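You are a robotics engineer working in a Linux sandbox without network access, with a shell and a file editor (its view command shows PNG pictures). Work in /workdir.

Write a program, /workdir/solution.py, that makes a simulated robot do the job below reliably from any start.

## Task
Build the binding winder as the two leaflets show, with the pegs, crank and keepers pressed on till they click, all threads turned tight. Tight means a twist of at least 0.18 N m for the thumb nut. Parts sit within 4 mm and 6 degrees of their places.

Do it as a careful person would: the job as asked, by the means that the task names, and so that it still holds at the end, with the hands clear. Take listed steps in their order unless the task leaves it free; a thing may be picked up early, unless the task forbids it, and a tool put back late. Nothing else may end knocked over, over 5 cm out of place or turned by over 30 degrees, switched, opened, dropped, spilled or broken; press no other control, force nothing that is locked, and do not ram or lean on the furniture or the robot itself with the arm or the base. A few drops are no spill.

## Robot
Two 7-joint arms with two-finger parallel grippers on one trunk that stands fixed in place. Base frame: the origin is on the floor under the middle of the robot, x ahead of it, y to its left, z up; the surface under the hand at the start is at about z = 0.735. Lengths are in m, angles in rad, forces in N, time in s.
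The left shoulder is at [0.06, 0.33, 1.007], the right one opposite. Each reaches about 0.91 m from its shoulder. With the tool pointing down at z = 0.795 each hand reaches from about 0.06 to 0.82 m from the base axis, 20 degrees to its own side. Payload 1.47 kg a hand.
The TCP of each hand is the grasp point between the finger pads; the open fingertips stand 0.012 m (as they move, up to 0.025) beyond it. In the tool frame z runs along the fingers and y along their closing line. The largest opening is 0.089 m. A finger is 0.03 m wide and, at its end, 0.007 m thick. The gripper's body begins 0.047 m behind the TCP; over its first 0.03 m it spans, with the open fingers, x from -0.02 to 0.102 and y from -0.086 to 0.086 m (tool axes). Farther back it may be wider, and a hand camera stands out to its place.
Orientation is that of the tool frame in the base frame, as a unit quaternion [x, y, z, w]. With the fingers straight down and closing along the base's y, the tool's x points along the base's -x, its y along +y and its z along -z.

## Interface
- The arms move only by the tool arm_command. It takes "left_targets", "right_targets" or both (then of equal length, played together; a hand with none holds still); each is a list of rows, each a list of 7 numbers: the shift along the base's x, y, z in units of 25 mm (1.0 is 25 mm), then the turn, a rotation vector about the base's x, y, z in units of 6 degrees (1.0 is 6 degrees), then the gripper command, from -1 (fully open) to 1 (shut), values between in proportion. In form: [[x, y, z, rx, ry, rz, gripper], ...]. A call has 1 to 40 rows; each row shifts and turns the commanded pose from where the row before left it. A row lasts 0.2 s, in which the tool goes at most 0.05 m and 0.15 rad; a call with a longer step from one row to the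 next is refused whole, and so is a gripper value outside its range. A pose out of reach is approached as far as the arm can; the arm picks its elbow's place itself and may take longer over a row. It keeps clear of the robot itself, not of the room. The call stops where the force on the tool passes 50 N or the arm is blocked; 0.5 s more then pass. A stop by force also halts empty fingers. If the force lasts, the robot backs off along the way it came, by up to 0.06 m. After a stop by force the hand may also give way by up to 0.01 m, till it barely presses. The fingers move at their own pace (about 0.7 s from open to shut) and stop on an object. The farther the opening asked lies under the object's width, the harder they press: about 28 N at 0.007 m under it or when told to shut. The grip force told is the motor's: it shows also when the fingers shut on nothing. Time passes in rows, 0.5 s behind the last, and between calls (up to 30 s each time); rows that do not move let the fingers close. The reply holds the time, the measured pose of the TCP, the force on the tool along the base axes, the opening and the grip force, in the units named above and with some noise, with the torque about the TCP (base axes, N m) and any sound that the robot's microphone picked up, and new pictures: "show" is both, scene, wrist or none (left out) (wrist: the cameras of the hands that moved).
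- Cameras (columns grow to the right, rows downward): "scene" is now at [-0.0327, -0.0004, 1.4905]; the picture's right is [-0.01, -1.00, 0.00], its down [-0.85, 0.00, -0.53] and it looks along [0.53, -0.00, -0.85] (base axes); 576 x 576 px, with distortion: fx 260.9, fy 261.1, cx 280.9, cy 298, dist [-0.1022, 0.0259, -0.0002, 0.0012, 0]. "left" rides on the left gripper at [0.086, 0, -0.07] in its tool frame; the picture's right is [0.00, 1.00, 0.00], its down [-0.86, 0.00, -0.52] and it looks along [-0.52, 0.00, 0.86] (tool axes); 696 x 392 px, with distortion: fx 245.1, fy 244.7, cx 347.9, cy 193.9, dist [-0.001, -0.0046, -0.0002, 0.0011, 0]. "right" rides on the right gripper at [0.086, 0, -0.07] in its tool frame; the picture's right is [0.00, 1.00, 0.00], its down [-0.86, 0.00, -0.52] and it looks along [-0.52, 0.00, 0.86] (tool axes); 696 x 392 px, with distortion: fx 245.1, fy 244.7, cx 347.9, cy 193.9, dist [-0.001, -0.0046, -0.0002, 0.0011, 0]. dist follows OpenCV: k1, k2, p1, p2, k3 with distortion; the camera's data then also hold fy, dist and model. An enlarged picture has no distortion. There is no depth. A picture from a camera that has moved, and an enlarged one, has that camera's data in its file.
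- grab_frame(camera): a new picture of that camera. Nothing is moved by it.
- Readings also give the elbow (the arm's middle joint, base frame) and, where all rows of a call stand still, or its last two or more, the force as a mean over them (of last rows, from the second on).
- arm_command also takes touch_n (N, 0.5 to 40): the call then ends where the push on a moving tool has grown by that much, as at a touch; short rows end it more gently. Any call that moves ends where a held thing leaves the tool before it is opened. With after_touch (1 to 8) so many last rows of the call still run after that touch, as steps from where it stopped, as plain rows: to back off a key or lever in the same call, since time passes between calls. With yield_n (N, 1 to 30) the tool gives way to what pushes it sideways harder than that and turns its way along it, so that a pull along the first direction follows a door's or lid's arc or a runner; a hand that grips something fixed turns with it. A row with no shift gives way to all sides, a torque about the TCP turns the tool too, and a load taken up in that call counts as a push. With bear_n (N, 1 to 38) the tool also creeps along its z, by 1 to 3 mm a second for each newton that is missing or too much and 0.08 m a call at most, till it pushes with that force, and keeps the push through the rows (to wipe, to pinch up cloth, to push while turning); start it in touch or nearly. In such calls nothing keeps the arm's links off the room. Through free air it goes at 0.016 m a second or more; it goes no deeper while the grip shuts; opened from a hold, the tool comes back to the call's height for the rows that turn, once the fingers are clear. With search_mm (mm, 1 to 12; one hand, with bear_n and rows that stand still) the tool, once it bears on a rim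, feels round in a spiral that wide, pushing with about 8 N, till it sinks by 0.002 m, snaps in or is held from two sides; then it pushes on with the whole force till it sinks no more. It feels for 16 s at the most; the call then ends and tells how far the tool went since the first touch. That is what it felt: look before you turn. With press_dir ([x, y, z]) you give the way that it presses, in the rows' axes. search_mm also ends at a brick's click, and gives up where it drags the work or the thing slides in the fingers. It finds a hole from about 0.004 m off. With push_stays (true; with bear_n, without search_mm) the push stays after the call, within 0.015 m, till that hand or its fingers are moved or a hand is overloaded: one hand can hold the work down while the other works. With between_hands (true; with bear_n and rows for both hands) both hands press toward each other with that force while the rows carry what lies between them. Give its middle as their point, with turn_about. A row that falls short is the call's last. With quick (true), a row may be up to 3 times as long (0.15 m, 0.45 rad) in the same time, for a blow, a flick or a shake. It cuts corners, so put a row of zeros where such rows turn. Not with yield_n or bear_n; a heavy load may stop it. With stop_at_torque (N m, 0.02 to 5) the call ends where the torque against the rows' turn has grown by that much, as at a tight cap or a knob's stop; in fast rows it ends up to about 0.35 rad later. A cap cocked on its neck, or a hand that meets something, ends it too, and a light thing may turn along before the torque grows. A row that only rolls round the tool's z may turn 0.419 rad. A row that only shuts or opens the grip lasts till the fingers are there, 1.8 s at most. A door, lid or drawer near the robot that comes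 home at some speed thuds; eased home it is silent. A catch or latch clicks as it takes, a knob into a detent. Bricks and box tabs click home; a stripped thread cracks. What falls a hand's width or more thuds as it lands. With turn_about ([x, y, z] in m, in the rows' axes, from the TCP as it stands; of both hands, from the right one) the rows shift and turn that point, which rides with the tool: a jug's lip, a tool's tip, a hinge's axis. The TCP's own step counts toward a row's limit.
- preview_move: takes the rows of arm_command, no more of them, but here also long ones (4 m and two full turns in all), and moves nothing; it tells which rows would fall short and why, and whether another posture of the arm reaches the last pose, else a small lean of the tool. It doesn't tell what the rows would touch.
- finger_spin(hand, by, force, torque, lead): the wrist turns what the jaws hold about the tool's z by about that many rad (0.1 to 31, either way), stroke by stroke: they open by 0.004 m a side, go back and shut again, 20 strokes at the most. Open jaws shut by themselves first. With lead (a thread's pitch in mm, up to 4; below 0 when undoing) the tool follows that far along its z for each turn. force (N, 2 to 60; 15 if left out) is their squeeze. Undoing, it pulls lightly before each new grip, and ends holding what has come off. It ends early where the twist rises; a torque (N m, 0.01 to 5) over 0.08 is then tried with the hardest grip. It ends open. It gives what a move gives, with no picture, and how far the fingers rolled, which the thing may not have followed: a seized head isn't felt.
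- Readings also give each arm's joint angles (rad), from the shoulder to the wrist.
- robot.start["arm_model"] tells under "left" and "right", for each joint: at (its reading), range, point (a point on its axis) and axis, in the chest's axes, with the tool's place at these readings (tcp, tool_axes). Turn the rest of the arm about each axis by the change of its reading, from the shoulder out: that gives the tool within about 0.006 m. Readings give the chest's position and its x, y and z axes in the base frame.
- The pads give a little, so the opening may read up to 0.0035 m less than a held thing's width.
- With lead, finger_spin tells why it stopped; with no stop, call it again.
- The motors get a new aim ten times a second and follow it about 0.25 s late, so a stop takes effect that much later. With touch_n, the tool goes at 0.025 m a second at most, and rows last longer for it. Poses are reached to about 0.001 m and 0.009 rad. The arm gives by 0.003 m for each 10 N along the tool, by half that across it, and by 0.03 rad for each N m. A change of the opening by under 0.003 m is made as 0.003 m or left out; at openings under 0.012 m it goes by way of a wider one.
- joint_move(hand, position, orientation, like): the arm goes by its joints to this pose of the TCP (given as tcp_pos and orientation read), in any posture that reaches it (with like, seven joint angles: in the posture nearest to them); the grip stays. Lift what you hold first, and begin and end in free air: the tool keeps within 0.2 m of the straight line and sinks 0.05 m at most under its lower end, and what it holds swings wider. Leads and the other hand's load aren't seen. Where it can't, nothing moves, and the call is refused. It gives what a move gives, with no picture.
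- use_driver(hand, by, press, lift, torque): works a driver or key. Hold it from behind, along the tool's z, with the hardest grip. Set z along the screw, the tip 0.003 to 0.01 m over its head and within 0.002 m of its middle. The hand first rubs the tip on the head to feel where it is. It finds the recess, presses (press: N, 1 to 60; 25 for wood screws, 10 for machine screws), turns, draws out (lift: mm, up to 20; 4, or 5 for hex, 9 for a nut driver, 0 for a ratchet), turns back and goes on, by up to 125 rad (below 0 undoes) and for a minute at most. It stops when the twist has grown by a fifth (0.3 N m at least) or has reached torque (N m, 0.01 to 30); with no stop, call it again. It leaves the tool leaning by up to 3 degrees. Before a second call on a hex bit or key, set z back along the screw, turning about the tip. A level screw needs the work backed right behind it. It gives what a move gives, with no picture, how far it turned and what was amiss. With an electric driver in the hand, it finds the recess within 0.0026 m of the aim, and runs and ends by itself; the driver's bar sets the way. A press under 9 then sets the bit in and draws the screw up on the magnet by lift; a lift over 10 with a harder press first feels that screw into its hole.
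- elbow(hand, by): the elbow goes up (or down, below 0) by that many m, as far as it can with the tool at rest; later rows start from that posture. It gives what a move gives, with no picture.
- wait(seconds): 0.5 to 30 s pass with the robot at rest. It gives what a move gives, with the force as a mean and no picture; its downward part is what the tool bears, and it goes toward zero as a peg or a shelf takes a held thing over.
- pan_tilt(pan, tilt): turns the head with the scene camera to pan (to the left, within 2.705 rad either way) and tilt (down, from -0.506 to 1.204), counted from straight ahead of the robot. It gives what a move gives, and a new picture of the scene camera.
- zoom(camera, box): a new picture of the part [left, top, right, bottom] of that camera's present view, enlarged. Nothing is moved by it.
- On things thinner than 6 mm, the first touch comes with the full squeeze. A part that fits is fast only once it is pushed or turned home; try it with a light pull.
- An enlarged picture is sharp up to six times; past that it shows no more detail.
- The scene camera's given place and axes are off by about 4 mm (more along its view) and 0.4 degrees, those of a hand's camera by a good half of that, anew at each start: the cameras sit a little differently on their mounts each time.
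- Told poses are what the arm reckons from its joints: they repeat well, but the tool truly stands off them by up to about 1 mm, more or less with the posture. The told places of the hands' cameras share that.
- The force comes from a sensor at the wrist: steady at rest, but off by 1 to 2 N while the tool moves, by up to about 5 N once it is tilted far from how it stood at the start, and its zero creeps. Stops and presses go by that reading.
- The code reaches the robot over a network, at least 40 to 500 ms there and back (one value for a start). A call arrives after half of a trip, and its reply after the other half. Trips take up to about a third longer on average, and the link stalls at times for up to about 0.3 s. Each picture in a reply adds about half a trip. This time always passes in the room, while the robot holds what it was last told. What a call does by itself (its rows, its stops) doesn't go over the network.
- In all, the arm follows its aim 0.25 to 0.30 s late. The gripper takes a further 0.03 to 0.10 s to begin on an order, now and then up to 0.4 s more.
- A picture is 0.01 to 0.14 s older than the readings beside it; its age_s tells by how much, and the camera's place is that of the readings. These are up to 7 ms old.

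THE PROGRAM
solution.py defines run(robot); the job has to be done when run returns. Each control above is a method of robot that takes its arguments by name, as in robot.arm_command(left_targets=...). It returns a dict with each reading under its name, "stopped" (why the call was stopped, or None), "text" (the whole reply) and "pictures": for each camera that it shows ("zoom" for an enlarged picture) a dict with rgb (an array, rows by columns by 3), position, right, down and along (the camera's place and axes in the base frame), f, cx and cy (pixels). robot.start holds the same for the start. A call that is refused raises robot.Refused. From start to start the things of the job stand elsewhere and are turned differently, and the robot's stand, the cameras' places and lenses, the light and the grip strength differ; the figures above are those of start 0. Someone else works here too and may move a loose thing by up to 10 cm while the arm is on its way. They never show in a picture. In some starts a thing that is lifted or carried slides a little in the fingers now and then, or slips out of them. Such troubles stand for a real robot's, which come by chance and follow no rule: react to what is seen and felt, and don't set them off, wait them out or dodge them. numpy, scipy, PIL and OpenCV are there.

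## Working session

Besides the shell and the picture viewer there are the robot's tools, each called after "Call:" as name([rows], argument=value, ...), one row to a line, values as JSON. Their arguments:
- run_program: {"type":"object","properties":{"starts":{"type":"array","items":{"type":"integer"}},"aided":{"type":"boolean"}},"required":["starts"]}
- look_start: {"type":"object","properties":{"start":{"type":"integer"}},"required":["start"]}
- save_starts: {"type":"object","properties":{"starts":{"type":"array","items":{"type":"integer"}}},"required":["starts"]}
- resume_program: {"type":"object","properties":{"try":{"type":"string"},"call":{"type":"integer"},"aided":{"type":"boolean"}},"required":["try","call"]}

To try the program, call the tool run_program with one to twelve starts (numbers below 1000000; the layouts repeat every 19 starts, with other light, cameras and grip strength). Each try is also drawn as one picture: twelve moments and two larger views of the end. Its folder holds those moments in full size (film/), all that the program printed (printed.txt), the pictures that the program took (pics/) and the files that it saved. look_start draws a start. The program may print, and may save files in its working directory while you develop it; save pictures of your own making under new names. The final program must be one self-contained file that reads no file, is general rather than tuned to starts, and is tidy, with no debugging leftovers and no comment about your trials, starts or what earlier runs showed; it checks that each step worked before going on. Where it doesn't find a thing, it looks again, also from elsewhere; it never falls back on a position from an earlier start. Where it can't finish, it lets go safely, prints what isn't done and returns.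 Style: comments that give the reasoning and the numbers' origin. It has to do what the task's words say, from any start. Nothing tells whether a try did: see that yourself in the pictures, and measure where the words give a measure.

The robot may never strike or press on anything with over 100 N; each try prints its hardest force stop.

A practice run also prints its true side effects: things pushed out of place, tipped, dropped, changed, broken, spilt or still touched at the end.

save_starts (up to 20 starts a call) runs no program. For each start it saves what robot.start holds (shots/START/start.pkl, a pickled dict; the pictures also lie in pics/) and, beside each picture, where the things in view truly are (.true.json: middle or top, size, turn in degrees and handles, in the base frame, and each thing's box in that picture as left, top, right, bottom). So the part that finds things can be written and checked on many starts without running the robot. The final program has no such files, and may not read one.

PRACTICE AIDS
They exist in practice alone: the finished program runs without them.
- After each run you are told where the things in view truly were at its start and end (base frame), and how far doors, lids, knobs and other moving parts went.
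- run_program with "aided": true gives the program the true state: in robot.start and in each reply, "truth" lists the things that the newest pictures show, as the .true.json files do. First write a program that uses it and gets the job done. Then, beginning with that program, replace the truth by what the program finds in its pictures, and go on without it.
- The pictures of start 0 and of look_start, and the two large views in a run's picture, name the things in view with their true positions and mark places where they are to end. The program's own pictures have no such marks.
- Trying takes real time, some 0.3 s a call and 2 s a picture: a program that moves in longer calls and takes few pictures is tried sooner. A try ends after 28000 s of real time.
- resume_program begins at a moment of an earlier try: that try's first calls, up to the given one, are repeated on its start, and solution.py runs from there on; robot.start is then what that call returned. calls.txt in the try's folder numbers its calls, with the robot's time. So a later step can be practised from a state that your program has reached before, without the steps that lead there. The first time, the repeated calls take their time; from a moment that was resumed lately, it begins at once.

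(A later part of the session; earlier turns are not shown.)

```bash
cd /workdir; cat src/f_world.py
```

```text
# ---------------------------------------------------------------------------------------------
# What is where
# ---------------------------------------------------------------------------------------------

FLATS = ("base", "block")       # these stay where they are, and the other parts go on them


class Thing:
    """A part.  Its pose is kept relative to the part that carries it, if there is one."""

    def __init__(self, kind, T):
        self.kind, self.carrier, self.offset = kind, None, T

    @property
    def shape(self):
        return SHAPES[self.kind]

    @property
    def T(self):
        return self.offset if self.carrier is None else self.carrier.T @ self.offset

    @T.setter
    def T(self, T):
        self.offset = T if self.carrier is None else inverse(self.carrier.T) @ T

    @property
    def middle(self):
        return carry(self.T, self.shape.centre)

    @property
    def corners(self):
        return carry(self.T, self.shape.corners)

    def rides_on(self, other):
        return self.carrier is other or (isinstance(self.carrier, Thing) and self.carrier.rides_on(other))

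    def put(self, T, carrier=None):
        self.carrier = carrier
        self.T = T


class World:
    def __init__(self, board, leaflets):
        self.board, self.leaflets, self.things = board, leaflets, []

    def all(self, kind):
        return [thing for thing in self.things if thing.kind == kind]

    def loose(self):
        return [thing for thing in self.things if thing.carrier is None and thing.kind not in FLATS]

    def pieces(self, *left_out):
        """Every piece that may hide something, with its pose."""
        return [(s, thing.T) for thing in self.things if thing not in left_out for s in thing.shape.solids]

    def table(self):
        """Corners of the table top as far back as the leaflets: 1.25 m wide, the board near its front."""
        return carry(self.board, rectangle(0, 0.13, 0, 0.585, 0.32))

    def floor(self, points, kind=None):
        """Height of what lies under the points: table, board, or the top of the base or block."""
        height = np.full(len(points), TABLE_Z)
        flats = [thing for thing in self.things if thing.kind in FLATS and kind not in FLATS]
        for T, shape in [(self.board, SHAPES["board"])] + [(thing.T, thing.shape) for thing in flats]:
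            size = shape.corners.max(0)
            top = T[2, 3] + size[2]
            # What stands beside a thing and seems to reach into it by a few millimetres does not lie on it.
            beside = points[:, 2].min() < top - 6 * MM
            over = (np.abs(carry(inverse(T), points)[:, :2]) < size[:2] - 3 * MM * beside).all(1)
            if shape is not SHAPES["board"]:
                over &= points[:, 2] > top - 5 * MM
            height[over] = np.maximum(height[over], top)
        return height

    def settled(self, kind, T):
        """The pose lowered or raised until the part touches what is under it."""
        skin = carry(T, SHAPES[kind].skin)
        return shifted(T, -UP * (skin[:, 2] - self.floor(skin, kind)).min())

    def at_edge(self, kind, T):
        """The outward directions of those edges of the board that run under the part."""
        local = carry(inverse(self.board) @ T, SHAPES[kind].corners)
        return [self.board[:3, k] * side for k, half in ((0, 0.38), (1, 0.17)) for side in (-1, 1)
                if (side * local[:, k]).min() - 6 * MM < half < (side * local[:, k]).max() + 6 * MM]

    def resting(self, kind, tilt):
        """Knowledge for a fit: the part lies on something, within this tilt of a way in which it can lie."""
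        def knowledge(T):
            expected = shifted(levelled(kind, T)[0], self.settled(kind, T)[:3, 3] - T[:3, 3])
            return near_pose(SHAPES[kind], expected, (0.02, 0.02, (0.25 + tilt) * MM), (tilt, tilt, 0.5))(T)
        return knowledge

    def fit_resting(self, views, kind, T, reach, others=()):
        """Poses of a loose part near T, level and aslant, each with the share of its edges that were found."""
        shape = SHAPES[kind]
        fits = [fit(views, shape, levelled(kind, T)[0], self.resting(kind, 0.005), reach, others)]
        starts, middle = [] if kind in FLATS else [T], carry(fits[0][0], shape.centre)
        if shape.radius < 0.05:
            starts += [turned(fits[0][0], rot(np.cross(UP, outward) * a * DEG), middle)
                       for outward in self.at_edge(kind, T) for a in (15, 33)]
        return fits + [fit(views, shape, start, self.resting(kind, 0.3), reach, others) for start in starts]

    def overlaps(self, kind, T):
        """Whether the part would lie well inside another."""
        skin = carry(T, SHAPES[kind].skin[::3])
        return any(solid.gap(carry(inverse(thing.T), skin)).min() < -4 * MM for thing in self.things
                   if norm(thing.middle - T[:3, 3]) < thing.shape.radius + 2 * SHAPES[kind].radius
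                   for solid in thing.shape.solids)

    def oddity(self, kind, T):
        """A pose that is seldom seen has to fit better by this much to be believed."""
        level, usual = levelled(kind, T)
        slant = norm(rotvec(level[:3, :3] @ T[:3, :3].T))
        return 0.1 * (not usual) + min(1, slant / (3 * DEG)) * (0.03 if self.at_edge(kind, T) else 0.12)


def nearest_twin(kind, T, expected):
    """Of the poses in which the part looks as it does at T, the one that is turned least from the expected one."""
    twins = [T @ twin for twin in [np.eye(4), *TWINS.get(kind, [])]]
    if kind in ROUND:
        between = [P[:3, :3].T @ expected[:3, :3] for P in twins]
        twins = [P @ spin(np.arctan2(R[1, 0] - R[0, 1], R[0, 0] + R[1, 1])) for P, R in zip(twins, between)]
    return max(twins, key=lambda P: np.sum(P[:3, :3] * expected[:3, :3]))


def distance(kind, T, other):
    """How far the part's farthest corner moves between two poses."""
    corners = SHAPES[kind].corners
    return np.linalg.norm(carry(nearest_twin(kind, T, other), corners) - carry(other, corners), axis=1).max()


def levelled(kind, T):
    """The pose turned into the nearest way in which the part can lie, and whether that is its usual way."""
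    up = T[2, :3]
    sides = [(S[:3, :3] @ side, k) for k, side in enumerate(RESTS[kind]) for S in [np.eye(4), *TWINS.get(kind, [])]]
    if kind in ROUND:
        sides = [(heading(np.arctan2(up[1], up[0])) * np.hypot(*side[:2]) + UP * side[2], k) for side, k in sides]
    side, k = max(sides, key=lambda s: s[0] @ up)
    usual = k == 0 or kind == "reel" or (kind == "crank" and k == 1)
    return turned(T, swing(T[:3, :3] @ side, UP), carry(T, SHAPES[kind].centre)), usual


# ---------------------------------------------------------------------------------------------
# Finding the parts by colour and outline
# ---------------------------------------------------------------------------------------------

class Colours:
    """For each colour a map of the view: 1 where it shows, -1 on bare board or table, 0 where nothing can be told."""

    def __init__(self, view, world):
        self.view = view
        self.open = view.cover([world.table()]) & ~view.cover(
            [carry(T, solid.corners) for solid, T in world.leaflets + view.screens])
        logs = np.log(cv2.GaussianBlur(view.rgb.astype(np.float32), (0, 0), 1) + 8)
        on_board = view.cover([carry(world.board, SHAPES["board"].corners)])
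        # Board and table are grey: they give the white balance.  Parts differ from them by over 0.25 in hue.
        tint = logs[..., ::2] - logs[..., 1:2]
        grey = self.open & (np.abs(tint).max(2) < 0.25)
        if grey.sum() < 200:
            grey = np.ones_like(grey)
        red, blue = np.moveaxis(tint - np.median(tint[grey][::7], 0), 2, 0)
        # The table is 0.6 brighter than the board (in logarithms); soft shadows go with a wide median.
        light = logs[..., 1] + 0.6 * on_board
        light -= np.median(light[grey][::7])
        coarse = np.clip(np.where(grey, light, 0)[::6, ::6] * 60 + 160, 0, 255).astype(np.uint8)
        window = int(np.clip(0.11 / view.pixel_size(view.on_plane(view.centre, BOARD_Z)) / 12, 3, 40)) * 2 + 1
        light -= (cv2.resize(cv2.medianBlur(coarse, window), light.shape[::-1]).astype(np.float32) - 160) / 60
        coloured = np.hypot(red, blue) > 0.22
        hue = np.arctan2(blue, red) / DEG
        masks = {name: coloured & (low < hue) & (hue <= high) for name, low, high in (
            ("pink", 12, 70), ("red", -17, 12), ("brown", -56, -17), ("wood", -70, -45), ("gold", -110, -66))}
        masks["teal"] = red < -0.25
        masks["brown"] &= (hue > -49) | (light < 0)
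        dark = np.clip(-(light + 0.22) / 0.1, -1, 1)
        self.maps = {name: np.where(mask, 1, np.where(coloured | (dark == 1), -0.3, -1)) for name, mask in masks.items()}
        # The shade beside the leaflets is as dark as a black part.
        shade = view.cover([carry(T, solid.corners * (1.2, 1, 1)) for solid, T in world.leaflets])
        self.maps["black"] = np.where(coloured, -0.3, dark) * ~shade
        self.maps = {name: (values * self.open).astype(np.float32) for name, values in self.maps.items()}

    def strike_out(self, shape, T):
        """Take a known part's own colours off the maps.  Dark wood in shade may pass for black."""
        for solid in shape.solids:
            if solid.colour:
                covered = cv2.dilate(self.view.cover([carry(T, solid.corners)]).astype(np.uint8), np.ones((5, 5)))
                for colour in [solid.colour] + ["black"] * (solid.colour == "brown"):
                    np.minimum(self.maps[colour], np.where(covered, -0.2, 1), out=self.maps[colour])

    def silhouettes(self, shape, T, scale):
        """Small masks of the shape, one for each colour; their middle is where the shape's middle shows."""
        middle = carry(T, shape.centre)
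        half = int(1.35 * shape.radius / self.view.pixel_size(middle) * scale) + 4
        pixel, masks = self.view.project(middle), {}
        for solid in shape.solids:
            if solid.colour:
                points = ((self.view.project(carry(T, solid.corners)) - pixel) * scale + half) * 16
                mask = masks.setdefault(solid.colour, np.zeros((2 * half + 1,) * 2, np.uint8))
                cv2.fillConvexPoly(mask, cv2.convexHull(points.astype(np.int32)), 1, shift=4)
        return masks, half

    def agreement(self, shape, T, scale=None, around=0):
        """How well the colours suit the shape (1 at best), at its place or shifted by up to so many small pixels."""
        scale = scale or min(1, 24 * self.view.pixel_size(carry(T, shape.centre)) / shape.radius)
        masks, half = self.silhouettes(shape, T, scale)
        corner = self.view.project(carry(T, shape.centre)) * scale - half - around
        total, area = 0, max(1, sum(int(mask.sum()) for mask in masks.values()))
        for colour, mask in masks.items():
            patch = cv2.warpAffine(self.maps[colour], np.c_[np.eye(2) * scale, -corner], (2 * (half + around) + 1,) * 2)
            rim = cv2.dilate(mask, np.ones((7, 7))) - cv2.dilate(mask, np.ones((3, 3)))
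            total = total + cv2.matchTemplate(patch, mask.astype(np.float32), cv2.TM_CCORR) \
                - cv2.matchTemplate(np.maximum(patch, 0), rim.astype(np.float32), cv2.TM_CCORR)
        return total / area

    def guesses(self, world, kind):
        """Rough poses of this kind of part, from every patch of its main colour."""
        view, shape = self.view, SHAPES[kind]
        colour = next(solid.colour for solid in shape.solids if solid.colour)
        patches = cv2.morphologyEx((self.maps[colour] > 0.5).astype(np.uint8), cv2.MORPH_OPEN, np.ones((3, 3)))
        count, _, boxes, _ = cv2.connectedComponentsWithStats(cv2.dilate(patches, np.ones((5, 5))))
        for left, top, width, height, area in sorted(boxes[1:count].tolist(), key=lambda box: -box[4])[:8]:
            pixel = np.array([left + width / 2, top + height / 2])
            size = view.pixel_size(view.on_plane(pixel, BOARD_Z))
            if area * size ** 2 < 0.12 * shape.radius ** 2:
                continue
            scale = min(1, 20 * size / shape.radius)
            around, found = int(max(width, height) * scale / 2) + 6, []
            for side, up in enumerate(RESTS[kind]):
                still = kind in ROUND and abs(up[2]) > 0.99
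                for yaw in np.arange(0, 1 if still else 360, 12) * DEG:
                    R = rot(UP * yaw) @ swing(up, UP)
                    rise = (R @ shape.centre)[2] - (shape.corners @ R[2]).min()
                    T = pose(R, view.on_plane(pixel, BOARD_Z + rise) - R @ shape.centre)
                    merits = self.agreement(shape, T, scale, around)
                    for _ in range(2):
                        _, merit, _, place = cv2.minMaxLoc(merits)
                        found.append((merit, side, R, rise, pixel + (np.array(place) - around) / scale))
                        cv2.circle(merits, place, 10, -1, -1)
            kept = []
            for merit, side, R, rise, where in sorted(found, key=lambda f: -f[0]):
                alike = [k for k in kept if norm(k[0] - where) * size < 0.5 * shape.radius]
                same_side = [k for k in alike if k[1] == side]
                if merit < max([0.12] + [k[3] - 0.3 for k in alike]) or len(alike) > 5 or len(same_side) > 2 or any(
                        norm(rotvec(k[2] @ S[:3, :3] @ R.T)) < 20 * DEG
                        for k in same_side for S in [np.eye(4), *TWINS.get(kind, [])]):
                    continue
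                kept.append((where, side, R, merit))
                floors = world.floor(view.on_plane(where, BOARD_Z + rise) + circle(0, 0, 0.1, 12 * MM, 8), kind)
                for z in {*floors, min(floors.min(), BOARD_Z)}:
                    yield pose(R, view.on_plane(where, z + rise) - R @ shape.centre)

    def rating(self, world, kind, T, share):
        """One figure for how believable a pose is: by its edges, its colours, and how much it accounts for."""
        shape = SHAPES[kind]
        agreement = float(self.agreement(shape, T)[0, 0])
        if agreement < 0.15 or share < 0.35 or world.overlaps(kind, T):
            return 0
        length = len(visible_edges(self.view, shape, T)[0]) * shape.spacing
        return share + agreement + 0.2 * np.log(max(length, MM) / 0.2) - world.oddity(kind, T)


def find_parts(view, world, kinds, expected=None):
    """The parts of these kinds (one for each entry) that the view shows and the world lacks; they are added to it.

    A pose that is expected is tried as well, and what is found close to it is believed more readily.
    """
    colours, missing, candidates, found = Colours(view, world), list(kinds), [], []
    for thing in world.things:
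        colours.strike_out(thing.shape, thing.T)
    for kind in dict.fromkeys(kinds):
        shape, guesses = SHAPES[kind], list(colours.guesses(world, kind))
        if expected is not None:
            guesses += [expected, slide_onto_edges(view, shape, expected, 8 * MM, world.pieces())]
        for guess in guesses:
            others = world.pieces() if expected is not None else ()
            candidates += [(kind, *f) for f in world.fit_resting([view], kind, guess, 3 * MM + 0.05 * shape.radius, others)]

    def rating(kind, T, share):
        near = expected is not None and distance(kind, T, expected) < 6 * MM
        return max(colours.rating(world, kind, T, share), near * (share + 0.15 - world.oddity(kind, T))) + 0.05 * near

    while missing:
        rated = sorted(((rating(*c), c) for c in candidates if c[0] in missing), key=lambda r: -r[0])
        candidates = [candidate for merit, candidate in rated if merit > 0.8]
        if not candidates:
            break
        kind, T, _ = candidates.pop(0)
        found.append(Thing(kind, T))
        world.things.append(found[-1])
        missing.remove(kind)
        colours.strike_out(SHAPES[kind], T)
    return found
```

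```bash
cd /workdir; cat src/i_rig.py src/j_eyes.py
```

```text
# ---------------------------------------------------------------------------------------------
# The robot
# ---------------------------------------------------------------------------------------------

class Hand:
    """One arm with its gripper.  It can stand in as the carrier of a Thing."""

    def __init__(self, rig, name):
        self.rig, self.name, self.load = rig, name, None
        self.asked = self.width

    def reading(self, what):
        return np.array(self.rig.readings[f"{self.name}_{what}"], float)

    @property
    def T(self):
        return pose(Rotation.from_quat(self.reading("orientation")).as_matrix(), self.reading("tcp_pos"))

    @property
    def q(self):
        return self.reading("joint angles")

    @property
    def width(self):
        return float(self.reading("grip_width"))

    @property
    def other(self):
        return self.rig.hands[OTHER[self.name]]

    def hull(self):
        """The gripper with what it holds."""
        bare = gripper(self.width)
        held = self.load.shape.moved(self.load.offset)[0] if self.load else []
        return Hull(bare.solids + held, bare.margins + [0] * len(held))

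    def row(self, shift=np.zeros(3), turn=np.zeros(3), opening=None):
        """One row for arm_command; the opening stays as last asked unless a new one is given."""
        self.asked = self.asked if opening is None else opening
        return np.r_[shift / (25 * MM), turn / (6 * DEG), np.clip(1 - 2 * self.asked / FULL_OPENING, -1, 1)].tolist()

    def command(self, rows, **options):
        return self.rig.call("arm_command", **{self.name + "_targets": rows}, **options)

    def set_opening(self, opening):
        self.command([self.row(opening=opening)])

    def move(self, T, pace=25 * MM, rest=0, **options):
        """Go straight to a pose, by so much a row, and stand for some rows.  Returns why it stopped short, if it did."""
        now = self.T
        shift, turn = T[:3, 3] - now[:3, 3], rotvec(T[:3, :3] @ now[:3, :3].T)
        count = int(np.clip(np.ceil(max(norm(shift) / pace, norm(turn) / 0.1)), 1, 40 - rest))
        return self.command([self.row(shift / count, turn / count)] * count + [self.row()] * rest, **options)["stopped"]

    def go(self, T, pace=25 * MM, rest=0):
        """Move through free air."""
        stopped = self.move(T, pace, rest)
        if stopped:
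            raise Setback(f"the {self.name} hand was stopped: {stopped}")

    def settle(self, T):
        """Go to a pose and take out what the arm falls short by."""
        self.go(T, 15 * MM, rest=1)
        for _ in range(3):
            now = self.T
            shift, turn = T[:3, 3] - now[:3, 3], rotvec(T[:3, :3] @ now[:3, :3].T)
            if norm(shift) < 0.45 * MM and norm(turn) < 0.3 * DEG:
                return
            if norm(shift) > 0.01:
                break
            # The arm moves in steps of about 0.7 mm, so a small miss made up in full would only change its sign.
            share = 1 if norm(shift) > 1.5 * MM else 0.6
            self.command([self.row(shift * share, turn * share), self.row()])
        if norm((self.T - T)[:3, 3]) > 3 * MM:
            raise Setback(f"the {self.name} hand falls short of its aim")

    def bear(self, force, direction, rows, **options):
        return self.command([self.row()] * rows, bear_n=force, press_dir=np.array(direction).tolist(), **options)

    def push(self, direction, point, zero, limit):
        """One step of a push that grows to the limit, with the TCP kept on the line through the point.

        Left to itself the arm drifts outward by 0.25 mm for each newton, which tips and jams what it pushes.
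        Returns the push as felt; zero is the force reading in free air.
        """
        felt = self.reading("force") - zero
        step = give(self.name, self.q, direction * np.clip(limit + felt @ direction, -4, 4))
        aside = 0.7 * (point - self.T[:3, 3]) + 0.15 * MM * felt
        aside -= direction * (aside @ direction)
        self.command([self.row(step[:3] + aside, step[3:])] + [self.row()] * 2)
        return -(self.reading("force") - zero) @ direction

    def roll_rows(self, angle):
        """Rows that roll the tool about its z; these may turn 0.419 rad each."""
        count = int(np.ceil(abs(angle) / 0.405))
        return [self.row(turn=self.T[:3, 2] * angle / count)] * count

    def swing_through(self, stops):
        """Go by the joints from stop to stop; False if the arm takes another posture on the way."""
        for stop in stops:
            T = tool_at(self.name, stop)
            stopped = self.rig.call("joint_move", hand=self.name, position=T[:3, 3].tolist(), like=stop.tolist(),
                                    orientation=Rotation.from_matrix(T[:3, :3]).as_quat().tolist())["stopped"]
            if stopped:
                raise Setback(f"the {self.name} arm was stopped on its way: {stopped}")
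            if np.abs(self.q - stop).max() > 0.4:
                return False
        return True

    def is_at(self, q):
        return np.abs(self.q - q).max() < 0.2 and norm((tool_at(self.name, q) - self.T)[:3]) < 0.01

    def is_near(self, T):
        """Whether a short straight move gets to the pose."""
        way = inverse(self.T) @ T
        return norm(way[:3, 3]) < 0.1 and norm(rotvec(way[:3, :3])) < 35 * DEG

    def travel(self, goal, room):
        """Go to a posture.  The arm's own choice of elbow knows nothing of the room, so every stop is given."""
        refused = False
        for _ in range(7):
            if self.is_at(goal):
                return
            stops = find_route(room, self.name, self.q, goal, self.hull(), self.rig.chance, refused)
            try:
                if stops is None:
                    self.go(shifted(self.T, 0.03 * UP))
                elif self.swing_through(stops):
                    return
            except self.rig.robot.Refused:
                refused = True
        raise Setback(f"no way was found for the {self.name} arm")


class Rig:
    """The robot's readings, sounds and cameras."""

    def __init__(self, robot):
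        self.robot, self.readings, self.lenses = robot, dict(robot.start), dict(robot.start["pictures"])
        self.hands = {name: Hand(self, name) for name in HANDS}
        self.corrections = {camera: np.eye(4) for camera in self.lenses}
        self.clicks = 0
        self.chance = np.random.default_rng(0)

    def call(self, control, **arguments):
        reply = getattr(self.robot, control)(**arguments)
        self.readings.update(reply)
        self.clicks += any("snap" in line or "click" in line for line in reply["text"].splitlines() if line.startswith("heard"))
        return reply

    def told(self, camera):
        """Where the camera is said to be.  A hand's camera is reckoned from the tool, which is read more steadily."""
        return camera_pose(self.lenses[camera]) if camera == "scene" else self.hands[camera].T @ CAMERA_MOUNT

    def frame(self, camera):
        return np.array(self.lenses[camera]["rgb"].shape[1::-1])

    def box_round(self, camera, points):
        """Corners of the part of the camera's own picture that shows these points."""
        lens = self.lenses[camera]
        local = carry(inverse(self.told(camera) @ self.corrections[camera]), points)
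        xy = np.clip(local[:, :2] / np.maximum(local[:, 2:], 0.01), -1.5, 1.5)
        r2, (k1, k2) = (xy ** 2).sum(1, keepdims=True), lens.get("dist", (0, 0))[:2]
        pixels = np.clip(xy * (1 + k1 * r2 + k2 * r2 ** 2) * lens["f"] + (lens["cx"], lens["cy"]), 0, self.frame(camera))
        return pixels.min(0), pixels.max(0)

    def zoom(self, camera, low, high):
        """A view of at least this part of the picture, enlarged by up to the six times that stay sharp."""
        frame = self.frame(camera)
        size = frame * np.clip(((high - low) / frame).max(), 1 / 6, 1)
        low = np.clip((low + high - size) / 2, 0, frame - size)
        reply = self.call("zoom", camera=camera, box=np.round(np.r_[low, low + size]).astype(int).tolist())
        picture = reply["pictures"]["zoom"]
        return View(camera, picture["rgb"], self.told(camera), picture["f"], (picture["cx"], picture["cy"]))

    def finished(self, view, subject=None):
        """The view with its camera's correction, and the arms and their loads (but for the subject) as screens."""
        view.T = view.told @ self.corrections[view.camera]
        for hand in self.hands.values():
            pieces = arm_pieces(hand.name, hand.q, hand.width, hand.T)
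            # A hand's camera sees neither its own arm nor its own housing, which is the last piece.
            view.screens += pieces[LIMBS:-1] if hand.name == view.camera else pieces
            if hand.load and hand.load is not subject:
                view.screens += [(solid, hand.load.T) for solid in hand.load.shape.solids]
        return view

    def look(self, camera, points, margin, subject=None):
        """An enlarged view of the points and of what lies within the margin round them."""
        around = np.vstack([points + sign * axis * margin for axis in np.eye(3) for sign in (-1, 1)])
        return self.finished(self.zoom(camera, *self.box_round(camera, around)), subject)

    def survey(self, camera, points, columns, rows):
        """One large view of the points, from overlapping enlarged ones."""
        low, high = self.box_round(camera, points)
        frame = self.frame(camera)
        size = frame * ((high - low) / frame / (columns, rows)).max() + 8
        lows = itertools.product(*map(np.linspace, low, high - size, (columns, rows)))
        return self.finished(stitch([self.zoom(camera, np.array(corner), corner + size) for corner in lows]))


# ---------------------------------------------------------------------------------------------
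# Looking
# ---------------------------------------------------------------------------------------------

GOOD_SHARE = 0.5                # a right fit finds 70 to 90 % of a model's edges, a wrong one under half
# How far a part leans as a rule: the axle has a millimetre of play all round in the block's 22 mm deep hole.
LEANS = {"upright": 0.6 * DEG, **dict.fromkeys(("axle", "axle+roll", "axle+disc", "axle+nut", "reel"), 4.5 * DEG)}
# Where the table can be, before the board is found; the last two points are the leaflets' tops.
TABLE_AT_FIRST = np.array([(x, y, TABLE_Z) for x in (0.15, 0.5, 0.85) for y in (-0.5, 0.1, 0.68)]
                          + [(0.92, y, 1.0) for y in (-0.5, 0.4)])
# Until the parts are found, the space that they may stand in is kept clear.
UNSEEN = Shape([cuboid((-500, 500), (-250, 300), (0, 150))], spacing=20 * MM)


class Lookout:
    """Keeps the picture of the world up to date, and moves the arms through it."""

    def __init__(self, robot):
        self.rig, self.world = Rig(robot), None
        self.hands = self.rig.hands
        self.stock = ["axle", "roll", "disc", "nut", "crank"] + ["peg", "upright", "keeper"] * 2     # not yet fitted
        self.all_found = False

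    def room(self, hand, *left_out, care=1.0, parked=False):
        """The hand's surroundings, with the other arm where it is or, for planning, parked."""
        other = hand.other
        unseen = [] if self.all_found else [(UNSEEN, self.world.board)]
        return Room(self.world, [hand.load, *left_out], (other.name, PARKED[other.name] if parked else other.q, other.width),
                    unseen, care)

    def park(self, hand):
        hand.travel(PARKED[hand.name], self.room(hand))

    def go_to(self, hand, q):
        self.park(hand.other)
        hand.travel(q, self.room(hand))

    def hover(self, hand, points, yaws):
        """Take the hand, fingers down, to one of the points; False if none is in reach."""
        candidates = [(0.5 * k, tool_down(p, yaw)) for k, p in enumerate(points) for yaw in yaws]
        stance = self.room(hand, parked=True).stance(hand.name, candidates, hand.width, 0)
        if stance:
            self.go_to(hand, stance[2])
            hand.command([hand.row()])
        return bool(stance)

    def overview(self):
        """The whole table in the head camera, with the arms out of the way."""
        for hand in self.hands.values():
            self.park(hand)
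        return self.rig.survey("scene", TABLE_AT_FIRST, 3, 2)

    def furnish(self, view):
        """A new world with the board, the leaflets, the base and the block."""
        board = find_board(view)
        # A leaflet that is not made out is taken to fill all the room behind the board.
        leaflets = [find_leaflet(view, board, *leaflet) or (cuboid((-620, 620), (200, 500), (0, 270)), board)
                    for leaflet in LEAFLETS]
        self.world = World(board, leaflets)
        if len(find_parts(view, self.world, FLATS)) < 2:
            raise Setback("the base or the rest block is not in view")
        return [self.world.all(kind)[0] for kind in FLATS]

    def turn_head(self, point):
        aim = point - self.rig.told("scene")[:3, 3]
        reply = self.rig.call("pan_tilt", pan=float(np.arctan2(aim[1], aim[0])),
                              tilt=float(np.clip(np.arctan2(-aim[2], np.hypot(*aim[:2])), 0, 1.2)))
        self.rig.lenses["scene"] = reply["pictures"]["scene"]

    def set_up(self):
        """Find the fixed things, and the errors of all three cameras."""
        for hand in self.hands.values():
            hand.swing_through(short_legs(hand.name, hand.q, PARKED[hand.name]))
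        for aim in ((0.45, 0.05, TABLE_Z), (0.55, 0.15, TABLE_Z), (0.4, 0, TABLE_Z)):
            try:
                flats = self.furnish(self.rig.survey("scene", TABLE_AT_FIRST, 3, 2))
                for hand, flat in zip(self.hands.values(), flats):
                    self.calibrate_hand(hand, flat)
                return self.calibrate_head(flats)
            except Setback as setback:
                print(f"Looking again: {setback}")
                self.turn_head(np.array(aim))
                for hand in self.hands.values() if self.world else ():
                    self.park(hand)
        raise GiveUp("the work place could not be made out")

    def calibrate_hand(self, hand, flat):
        """Three views of a flat part, with nothing but the last joint turned between them, give the camera's mount."""
        above = np.r_[flat.T[:2, 3], 0.96]
        inward = unit((SHOULDER[hand.name] - above) * (1, 1, 0))
        if not self.hover(hand, [above + inward * step for step in (0, 0.05, 0.1, 0.15)], np.arange(8) * np.pi / 4):
            raise Setback(f"the {flat.kind} is out of reach")
        self.find_again(hand, flat)
        views, sign = [], JOINT_SIGN[hand.name][6]
        for last_joint in (-2, 0, 2):
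            hand.command(hand.roll_rows(sign * (last_joint - hand.q[6]) + 1e-3) + [hand.row()] * 2)
            views.append(self.rig.look(hand.name, flat.corners, 0.02))
        flat.T = slide_onto_edges(views[1], flat.shape, flat.T, 10 * MM)
        # The task gives the mounts' errors as a good half of 4 mm and 0.4 degrees.
        correction, (flat.T,), share = calibrate(
            views, [(flat.shape, flat.T, self.world.resting(flat.kind, 0.005))], 2.5 * MM, 0.3 * DEG)
        if share < GOOD_SHARE:
            raise Setback(f"the {hand.name} camera's views of the {flat.kind} do not agree")
        self.rig.corrections[hand.name] = correction

    def calibrate_head(self, measured):
        """The head camera's error, from where it shows the parts that the hands' cameras have measured."""
        view = self.overview()
        pairs = [(flat, seen.T) for flat, seen in zip(measured, self.furnish(view)) if norm(flat.middle - seen.middle) < 0.025]
        if pairs:
            shift = np.mean([(flat.T - T)[:3, 3] for flat, T in pairs], 0)
            board = shifted(self.world.board, shift * (1, 1, 0))
            things = [(flat.shape, flat.T, near_pose(flat.shape, flat.T, MM, 0.005)) for flat, _ in pairs]
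            things.append((SHAPES["board"], board, near_pose(SHAPES["board"], board, (0.01, 0.01, MM), (0.002, 0.002, 0.02))))
            self.rig.corrections["scene"] = calibrate([view], things, 5 * MM, 0.4 * DEG, shift @ view.told[:3, :3])[0]
            view.T = view.told @ self.rig.corrections["scene"]
            self.furnish(view)
        self.take_stock(view)

    def vantages(self, first):
        """Views of the table: the given one, and then the hands' from above and from both sides."""
        yield first
        for yaw, across, hand in itertools.product((0, np.pi), (0.3, 0.05), self.hands.values()):
            middle = carry(self.world.board, (-SIDE[hand.name] * across, 0, 0))
            above = [np.r_[middle[0] + (0.08 if yaw else 0) - back, middle[1], 1.05] for back in (0, 0.07, 0.14)]
            if not hand.load and self.hover(hand, above, [yaw + turn for turn in (-0.5, 0, 0.5)]):
                yield self.rig.survey(hand.name, middle + rectangle(0, 0, 0, 0.3, 0.25), 2, 2)

    def take_stock(self, view=None):
        """Find all the parts that lie about, afresh."""
        view = view or self.overview()
        for thing in self.world.loose():
            self.world.things.remove(thing)
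        flats = [thing for thing in self.world.things if thing.kind in FLATS]
        missing, self.all_found = list(self.stock), False
        for thing in self.world.things:
            if thing.carrier in self.hands.values() or (thing.kind == "reel" and "reel" in missing):
                missing.remove(thing.kind)
        for view in self.vantages(view):
            flats = [flat for flat in flats if not self.refind(view, flat)]
            for thing in find_parts(view, self.world, missing):
                missing.remove(thing.kind)
            if not missing and not flats:
                break
        self.all_found = True
        if flats:
            raise GiveUp(f"the {flats[0].kind} is no longer to be seen")

    def refind(self, view, thing):
        """Look for a loose thing anywhere in the view, and correct its pose; False if it is not there."""
        everything = self.world.things
        self.world.things = [other for other in everything if other is not thing and not other.rides_on(thing)]
        found = find_parts(view, self.world, [thing.kind], thing.T)
        self.world.things = everything
        for again in found:
            thing.T = nearest_twin(thing.kind, again.T, thing.T)
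        return bool(found)

    def find_again(self, hand, thing):
        """Look at a loose thing with the hand's camera, and all round its place if it has been moved."""
        if self.refind(self.rig.look(hand.name, thing.corners, 0.025), thing):
            return
        around = thing.middle + rectangle(0, 0, 0, 0.14, 0.14)
        if not (self.refind(self.rig.survey(hand.name, around, 2, 2), thing)
                and self.refind(self.rig.look(hand.name, thing.corners, 0.025), thing)):
            raise Setback(f"the {thing.kind} is not where it was")

    def measure_flat(self, views, flat):
        """Measure the base or the block, which may have been pushed a little."""
        others, knowledge = self.world.pieces(flat), self.world.resting(flat.kind, 0.005)
        starts = flat.T, slide_onto_edges(views[0], flat.shape, flat.T, 12 * MM, others)
        T, share = best_fit(fit(views, flat.shape, start, knowledge, 4 * MM, others) for start in starts)
        if share < GOOD_SHARE:
            raise Setback(f"the {flat.kind} is not where it was")
        flat.T = T

    def measure_standing(self, views, thing, seat, rise=0.0):
        """Measure a part that stands in its seat, or up to rise above it, and may lean.  False if it is not there."""
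        shape, others = thing.shape, self.world.pieces(thing)
        lean = LEANS.get(thing.kind, 1.5 * DEG)
        home = nearest_twin(thing.kind, seat.T, thing.T)
        keyed = thing.kind in ("upright", "keeper")
        spins = np.arange(24) * 15 * DEG if thing.kind in ("reel", "crank") and seat.axis @ home[:3, 2] > 0.9 else [0]

        def knowledge(T):
            return near_pose(shape, T, (0.6 * MM, 0.6 * MM, 0.4 * MM + rise), (lean, lean, DEG if keyed else 0.3),
                             seat.carrier.T[:3, :3], np.zeros(3))

        fits = [fit(views, shape, thing.T, knowledge(home @ spin(0 if keyed else yaw_of(inverse(home) @ thing.T))), 3 * MM, others)]
        for start in [home @ spin(a) for a in spins] + [shifted(home, seat.axis * rise * share) for share in (0.5, 1) if rise]:
            fits.append(fit(views, shape, start, knowledge(start), 3 * MM, others))
        upright = home @ spin(yaw_of(inverse(home) @ best_fit(fits)[0]))
        for way in range(0, 360 if lean > 2 * DEG else 0, 60):
            start = turned(upright, rot(heading(way * DEG) * lean), upright[:3, 3])
            fits.append(fit(views, shape, start, knowledge(upright), 3 * MM, others))
        T, share = best_fit(fits)
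        if share > GOOD_SHARE:
            thing.T = T
        return share > GOOD_SHARE

    def view_load(self, hand):
        return self.rig.look(hand.name, hand.load.corners, 0.012, hand.load).in_frame(hand.T)

    def measure_load(self, views, hand):
        """Measure how the part sits in the fingers.  It may have slid or turned between the pads, but not off them."""
        thing, shape, held = hand.load, hand.load.shape, hand.load.offset
        pads = UP * (fingertip(hand.width) - 8 * MM)
        pivot = carry(inverse(held), pads)
        T, share = fit(views, shape, held, near_pose(shape, held, (MM, 0.5 * MM, MM), (0.015, 0.04, 0.015), pivot=pivot), 2 * MM)
        loosely = near_pose(shape, held, (6 * MM, 0.5 * MM, 6 * MM), (0.03, 0.3, 0.03), pivot=pivot)
        starts = [turned(held, rot(EY * a * DEG), pads) for a in (0, -7, 7, -16, 16, -28, 28)]
        starts += [slide_onto_edges(views[0], shape, start, 12 * MM) for start in starts]
        # The farther the part would have slid, the better that has to fit.
        fits = [(T, share)] + [fit(views, shape, start, loosely, 4 * MM) for start in starts]
        T, share = max(fits, key=lambda f: f[1] - min(0.12, 15 * distance(thing.kind, f[0], T)))
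        if share < 0.8 * GOOD_SHARE:
            raise Setback(f"the {thing.kind} cannot be made out in the fingers")
        thing.offset = T
```

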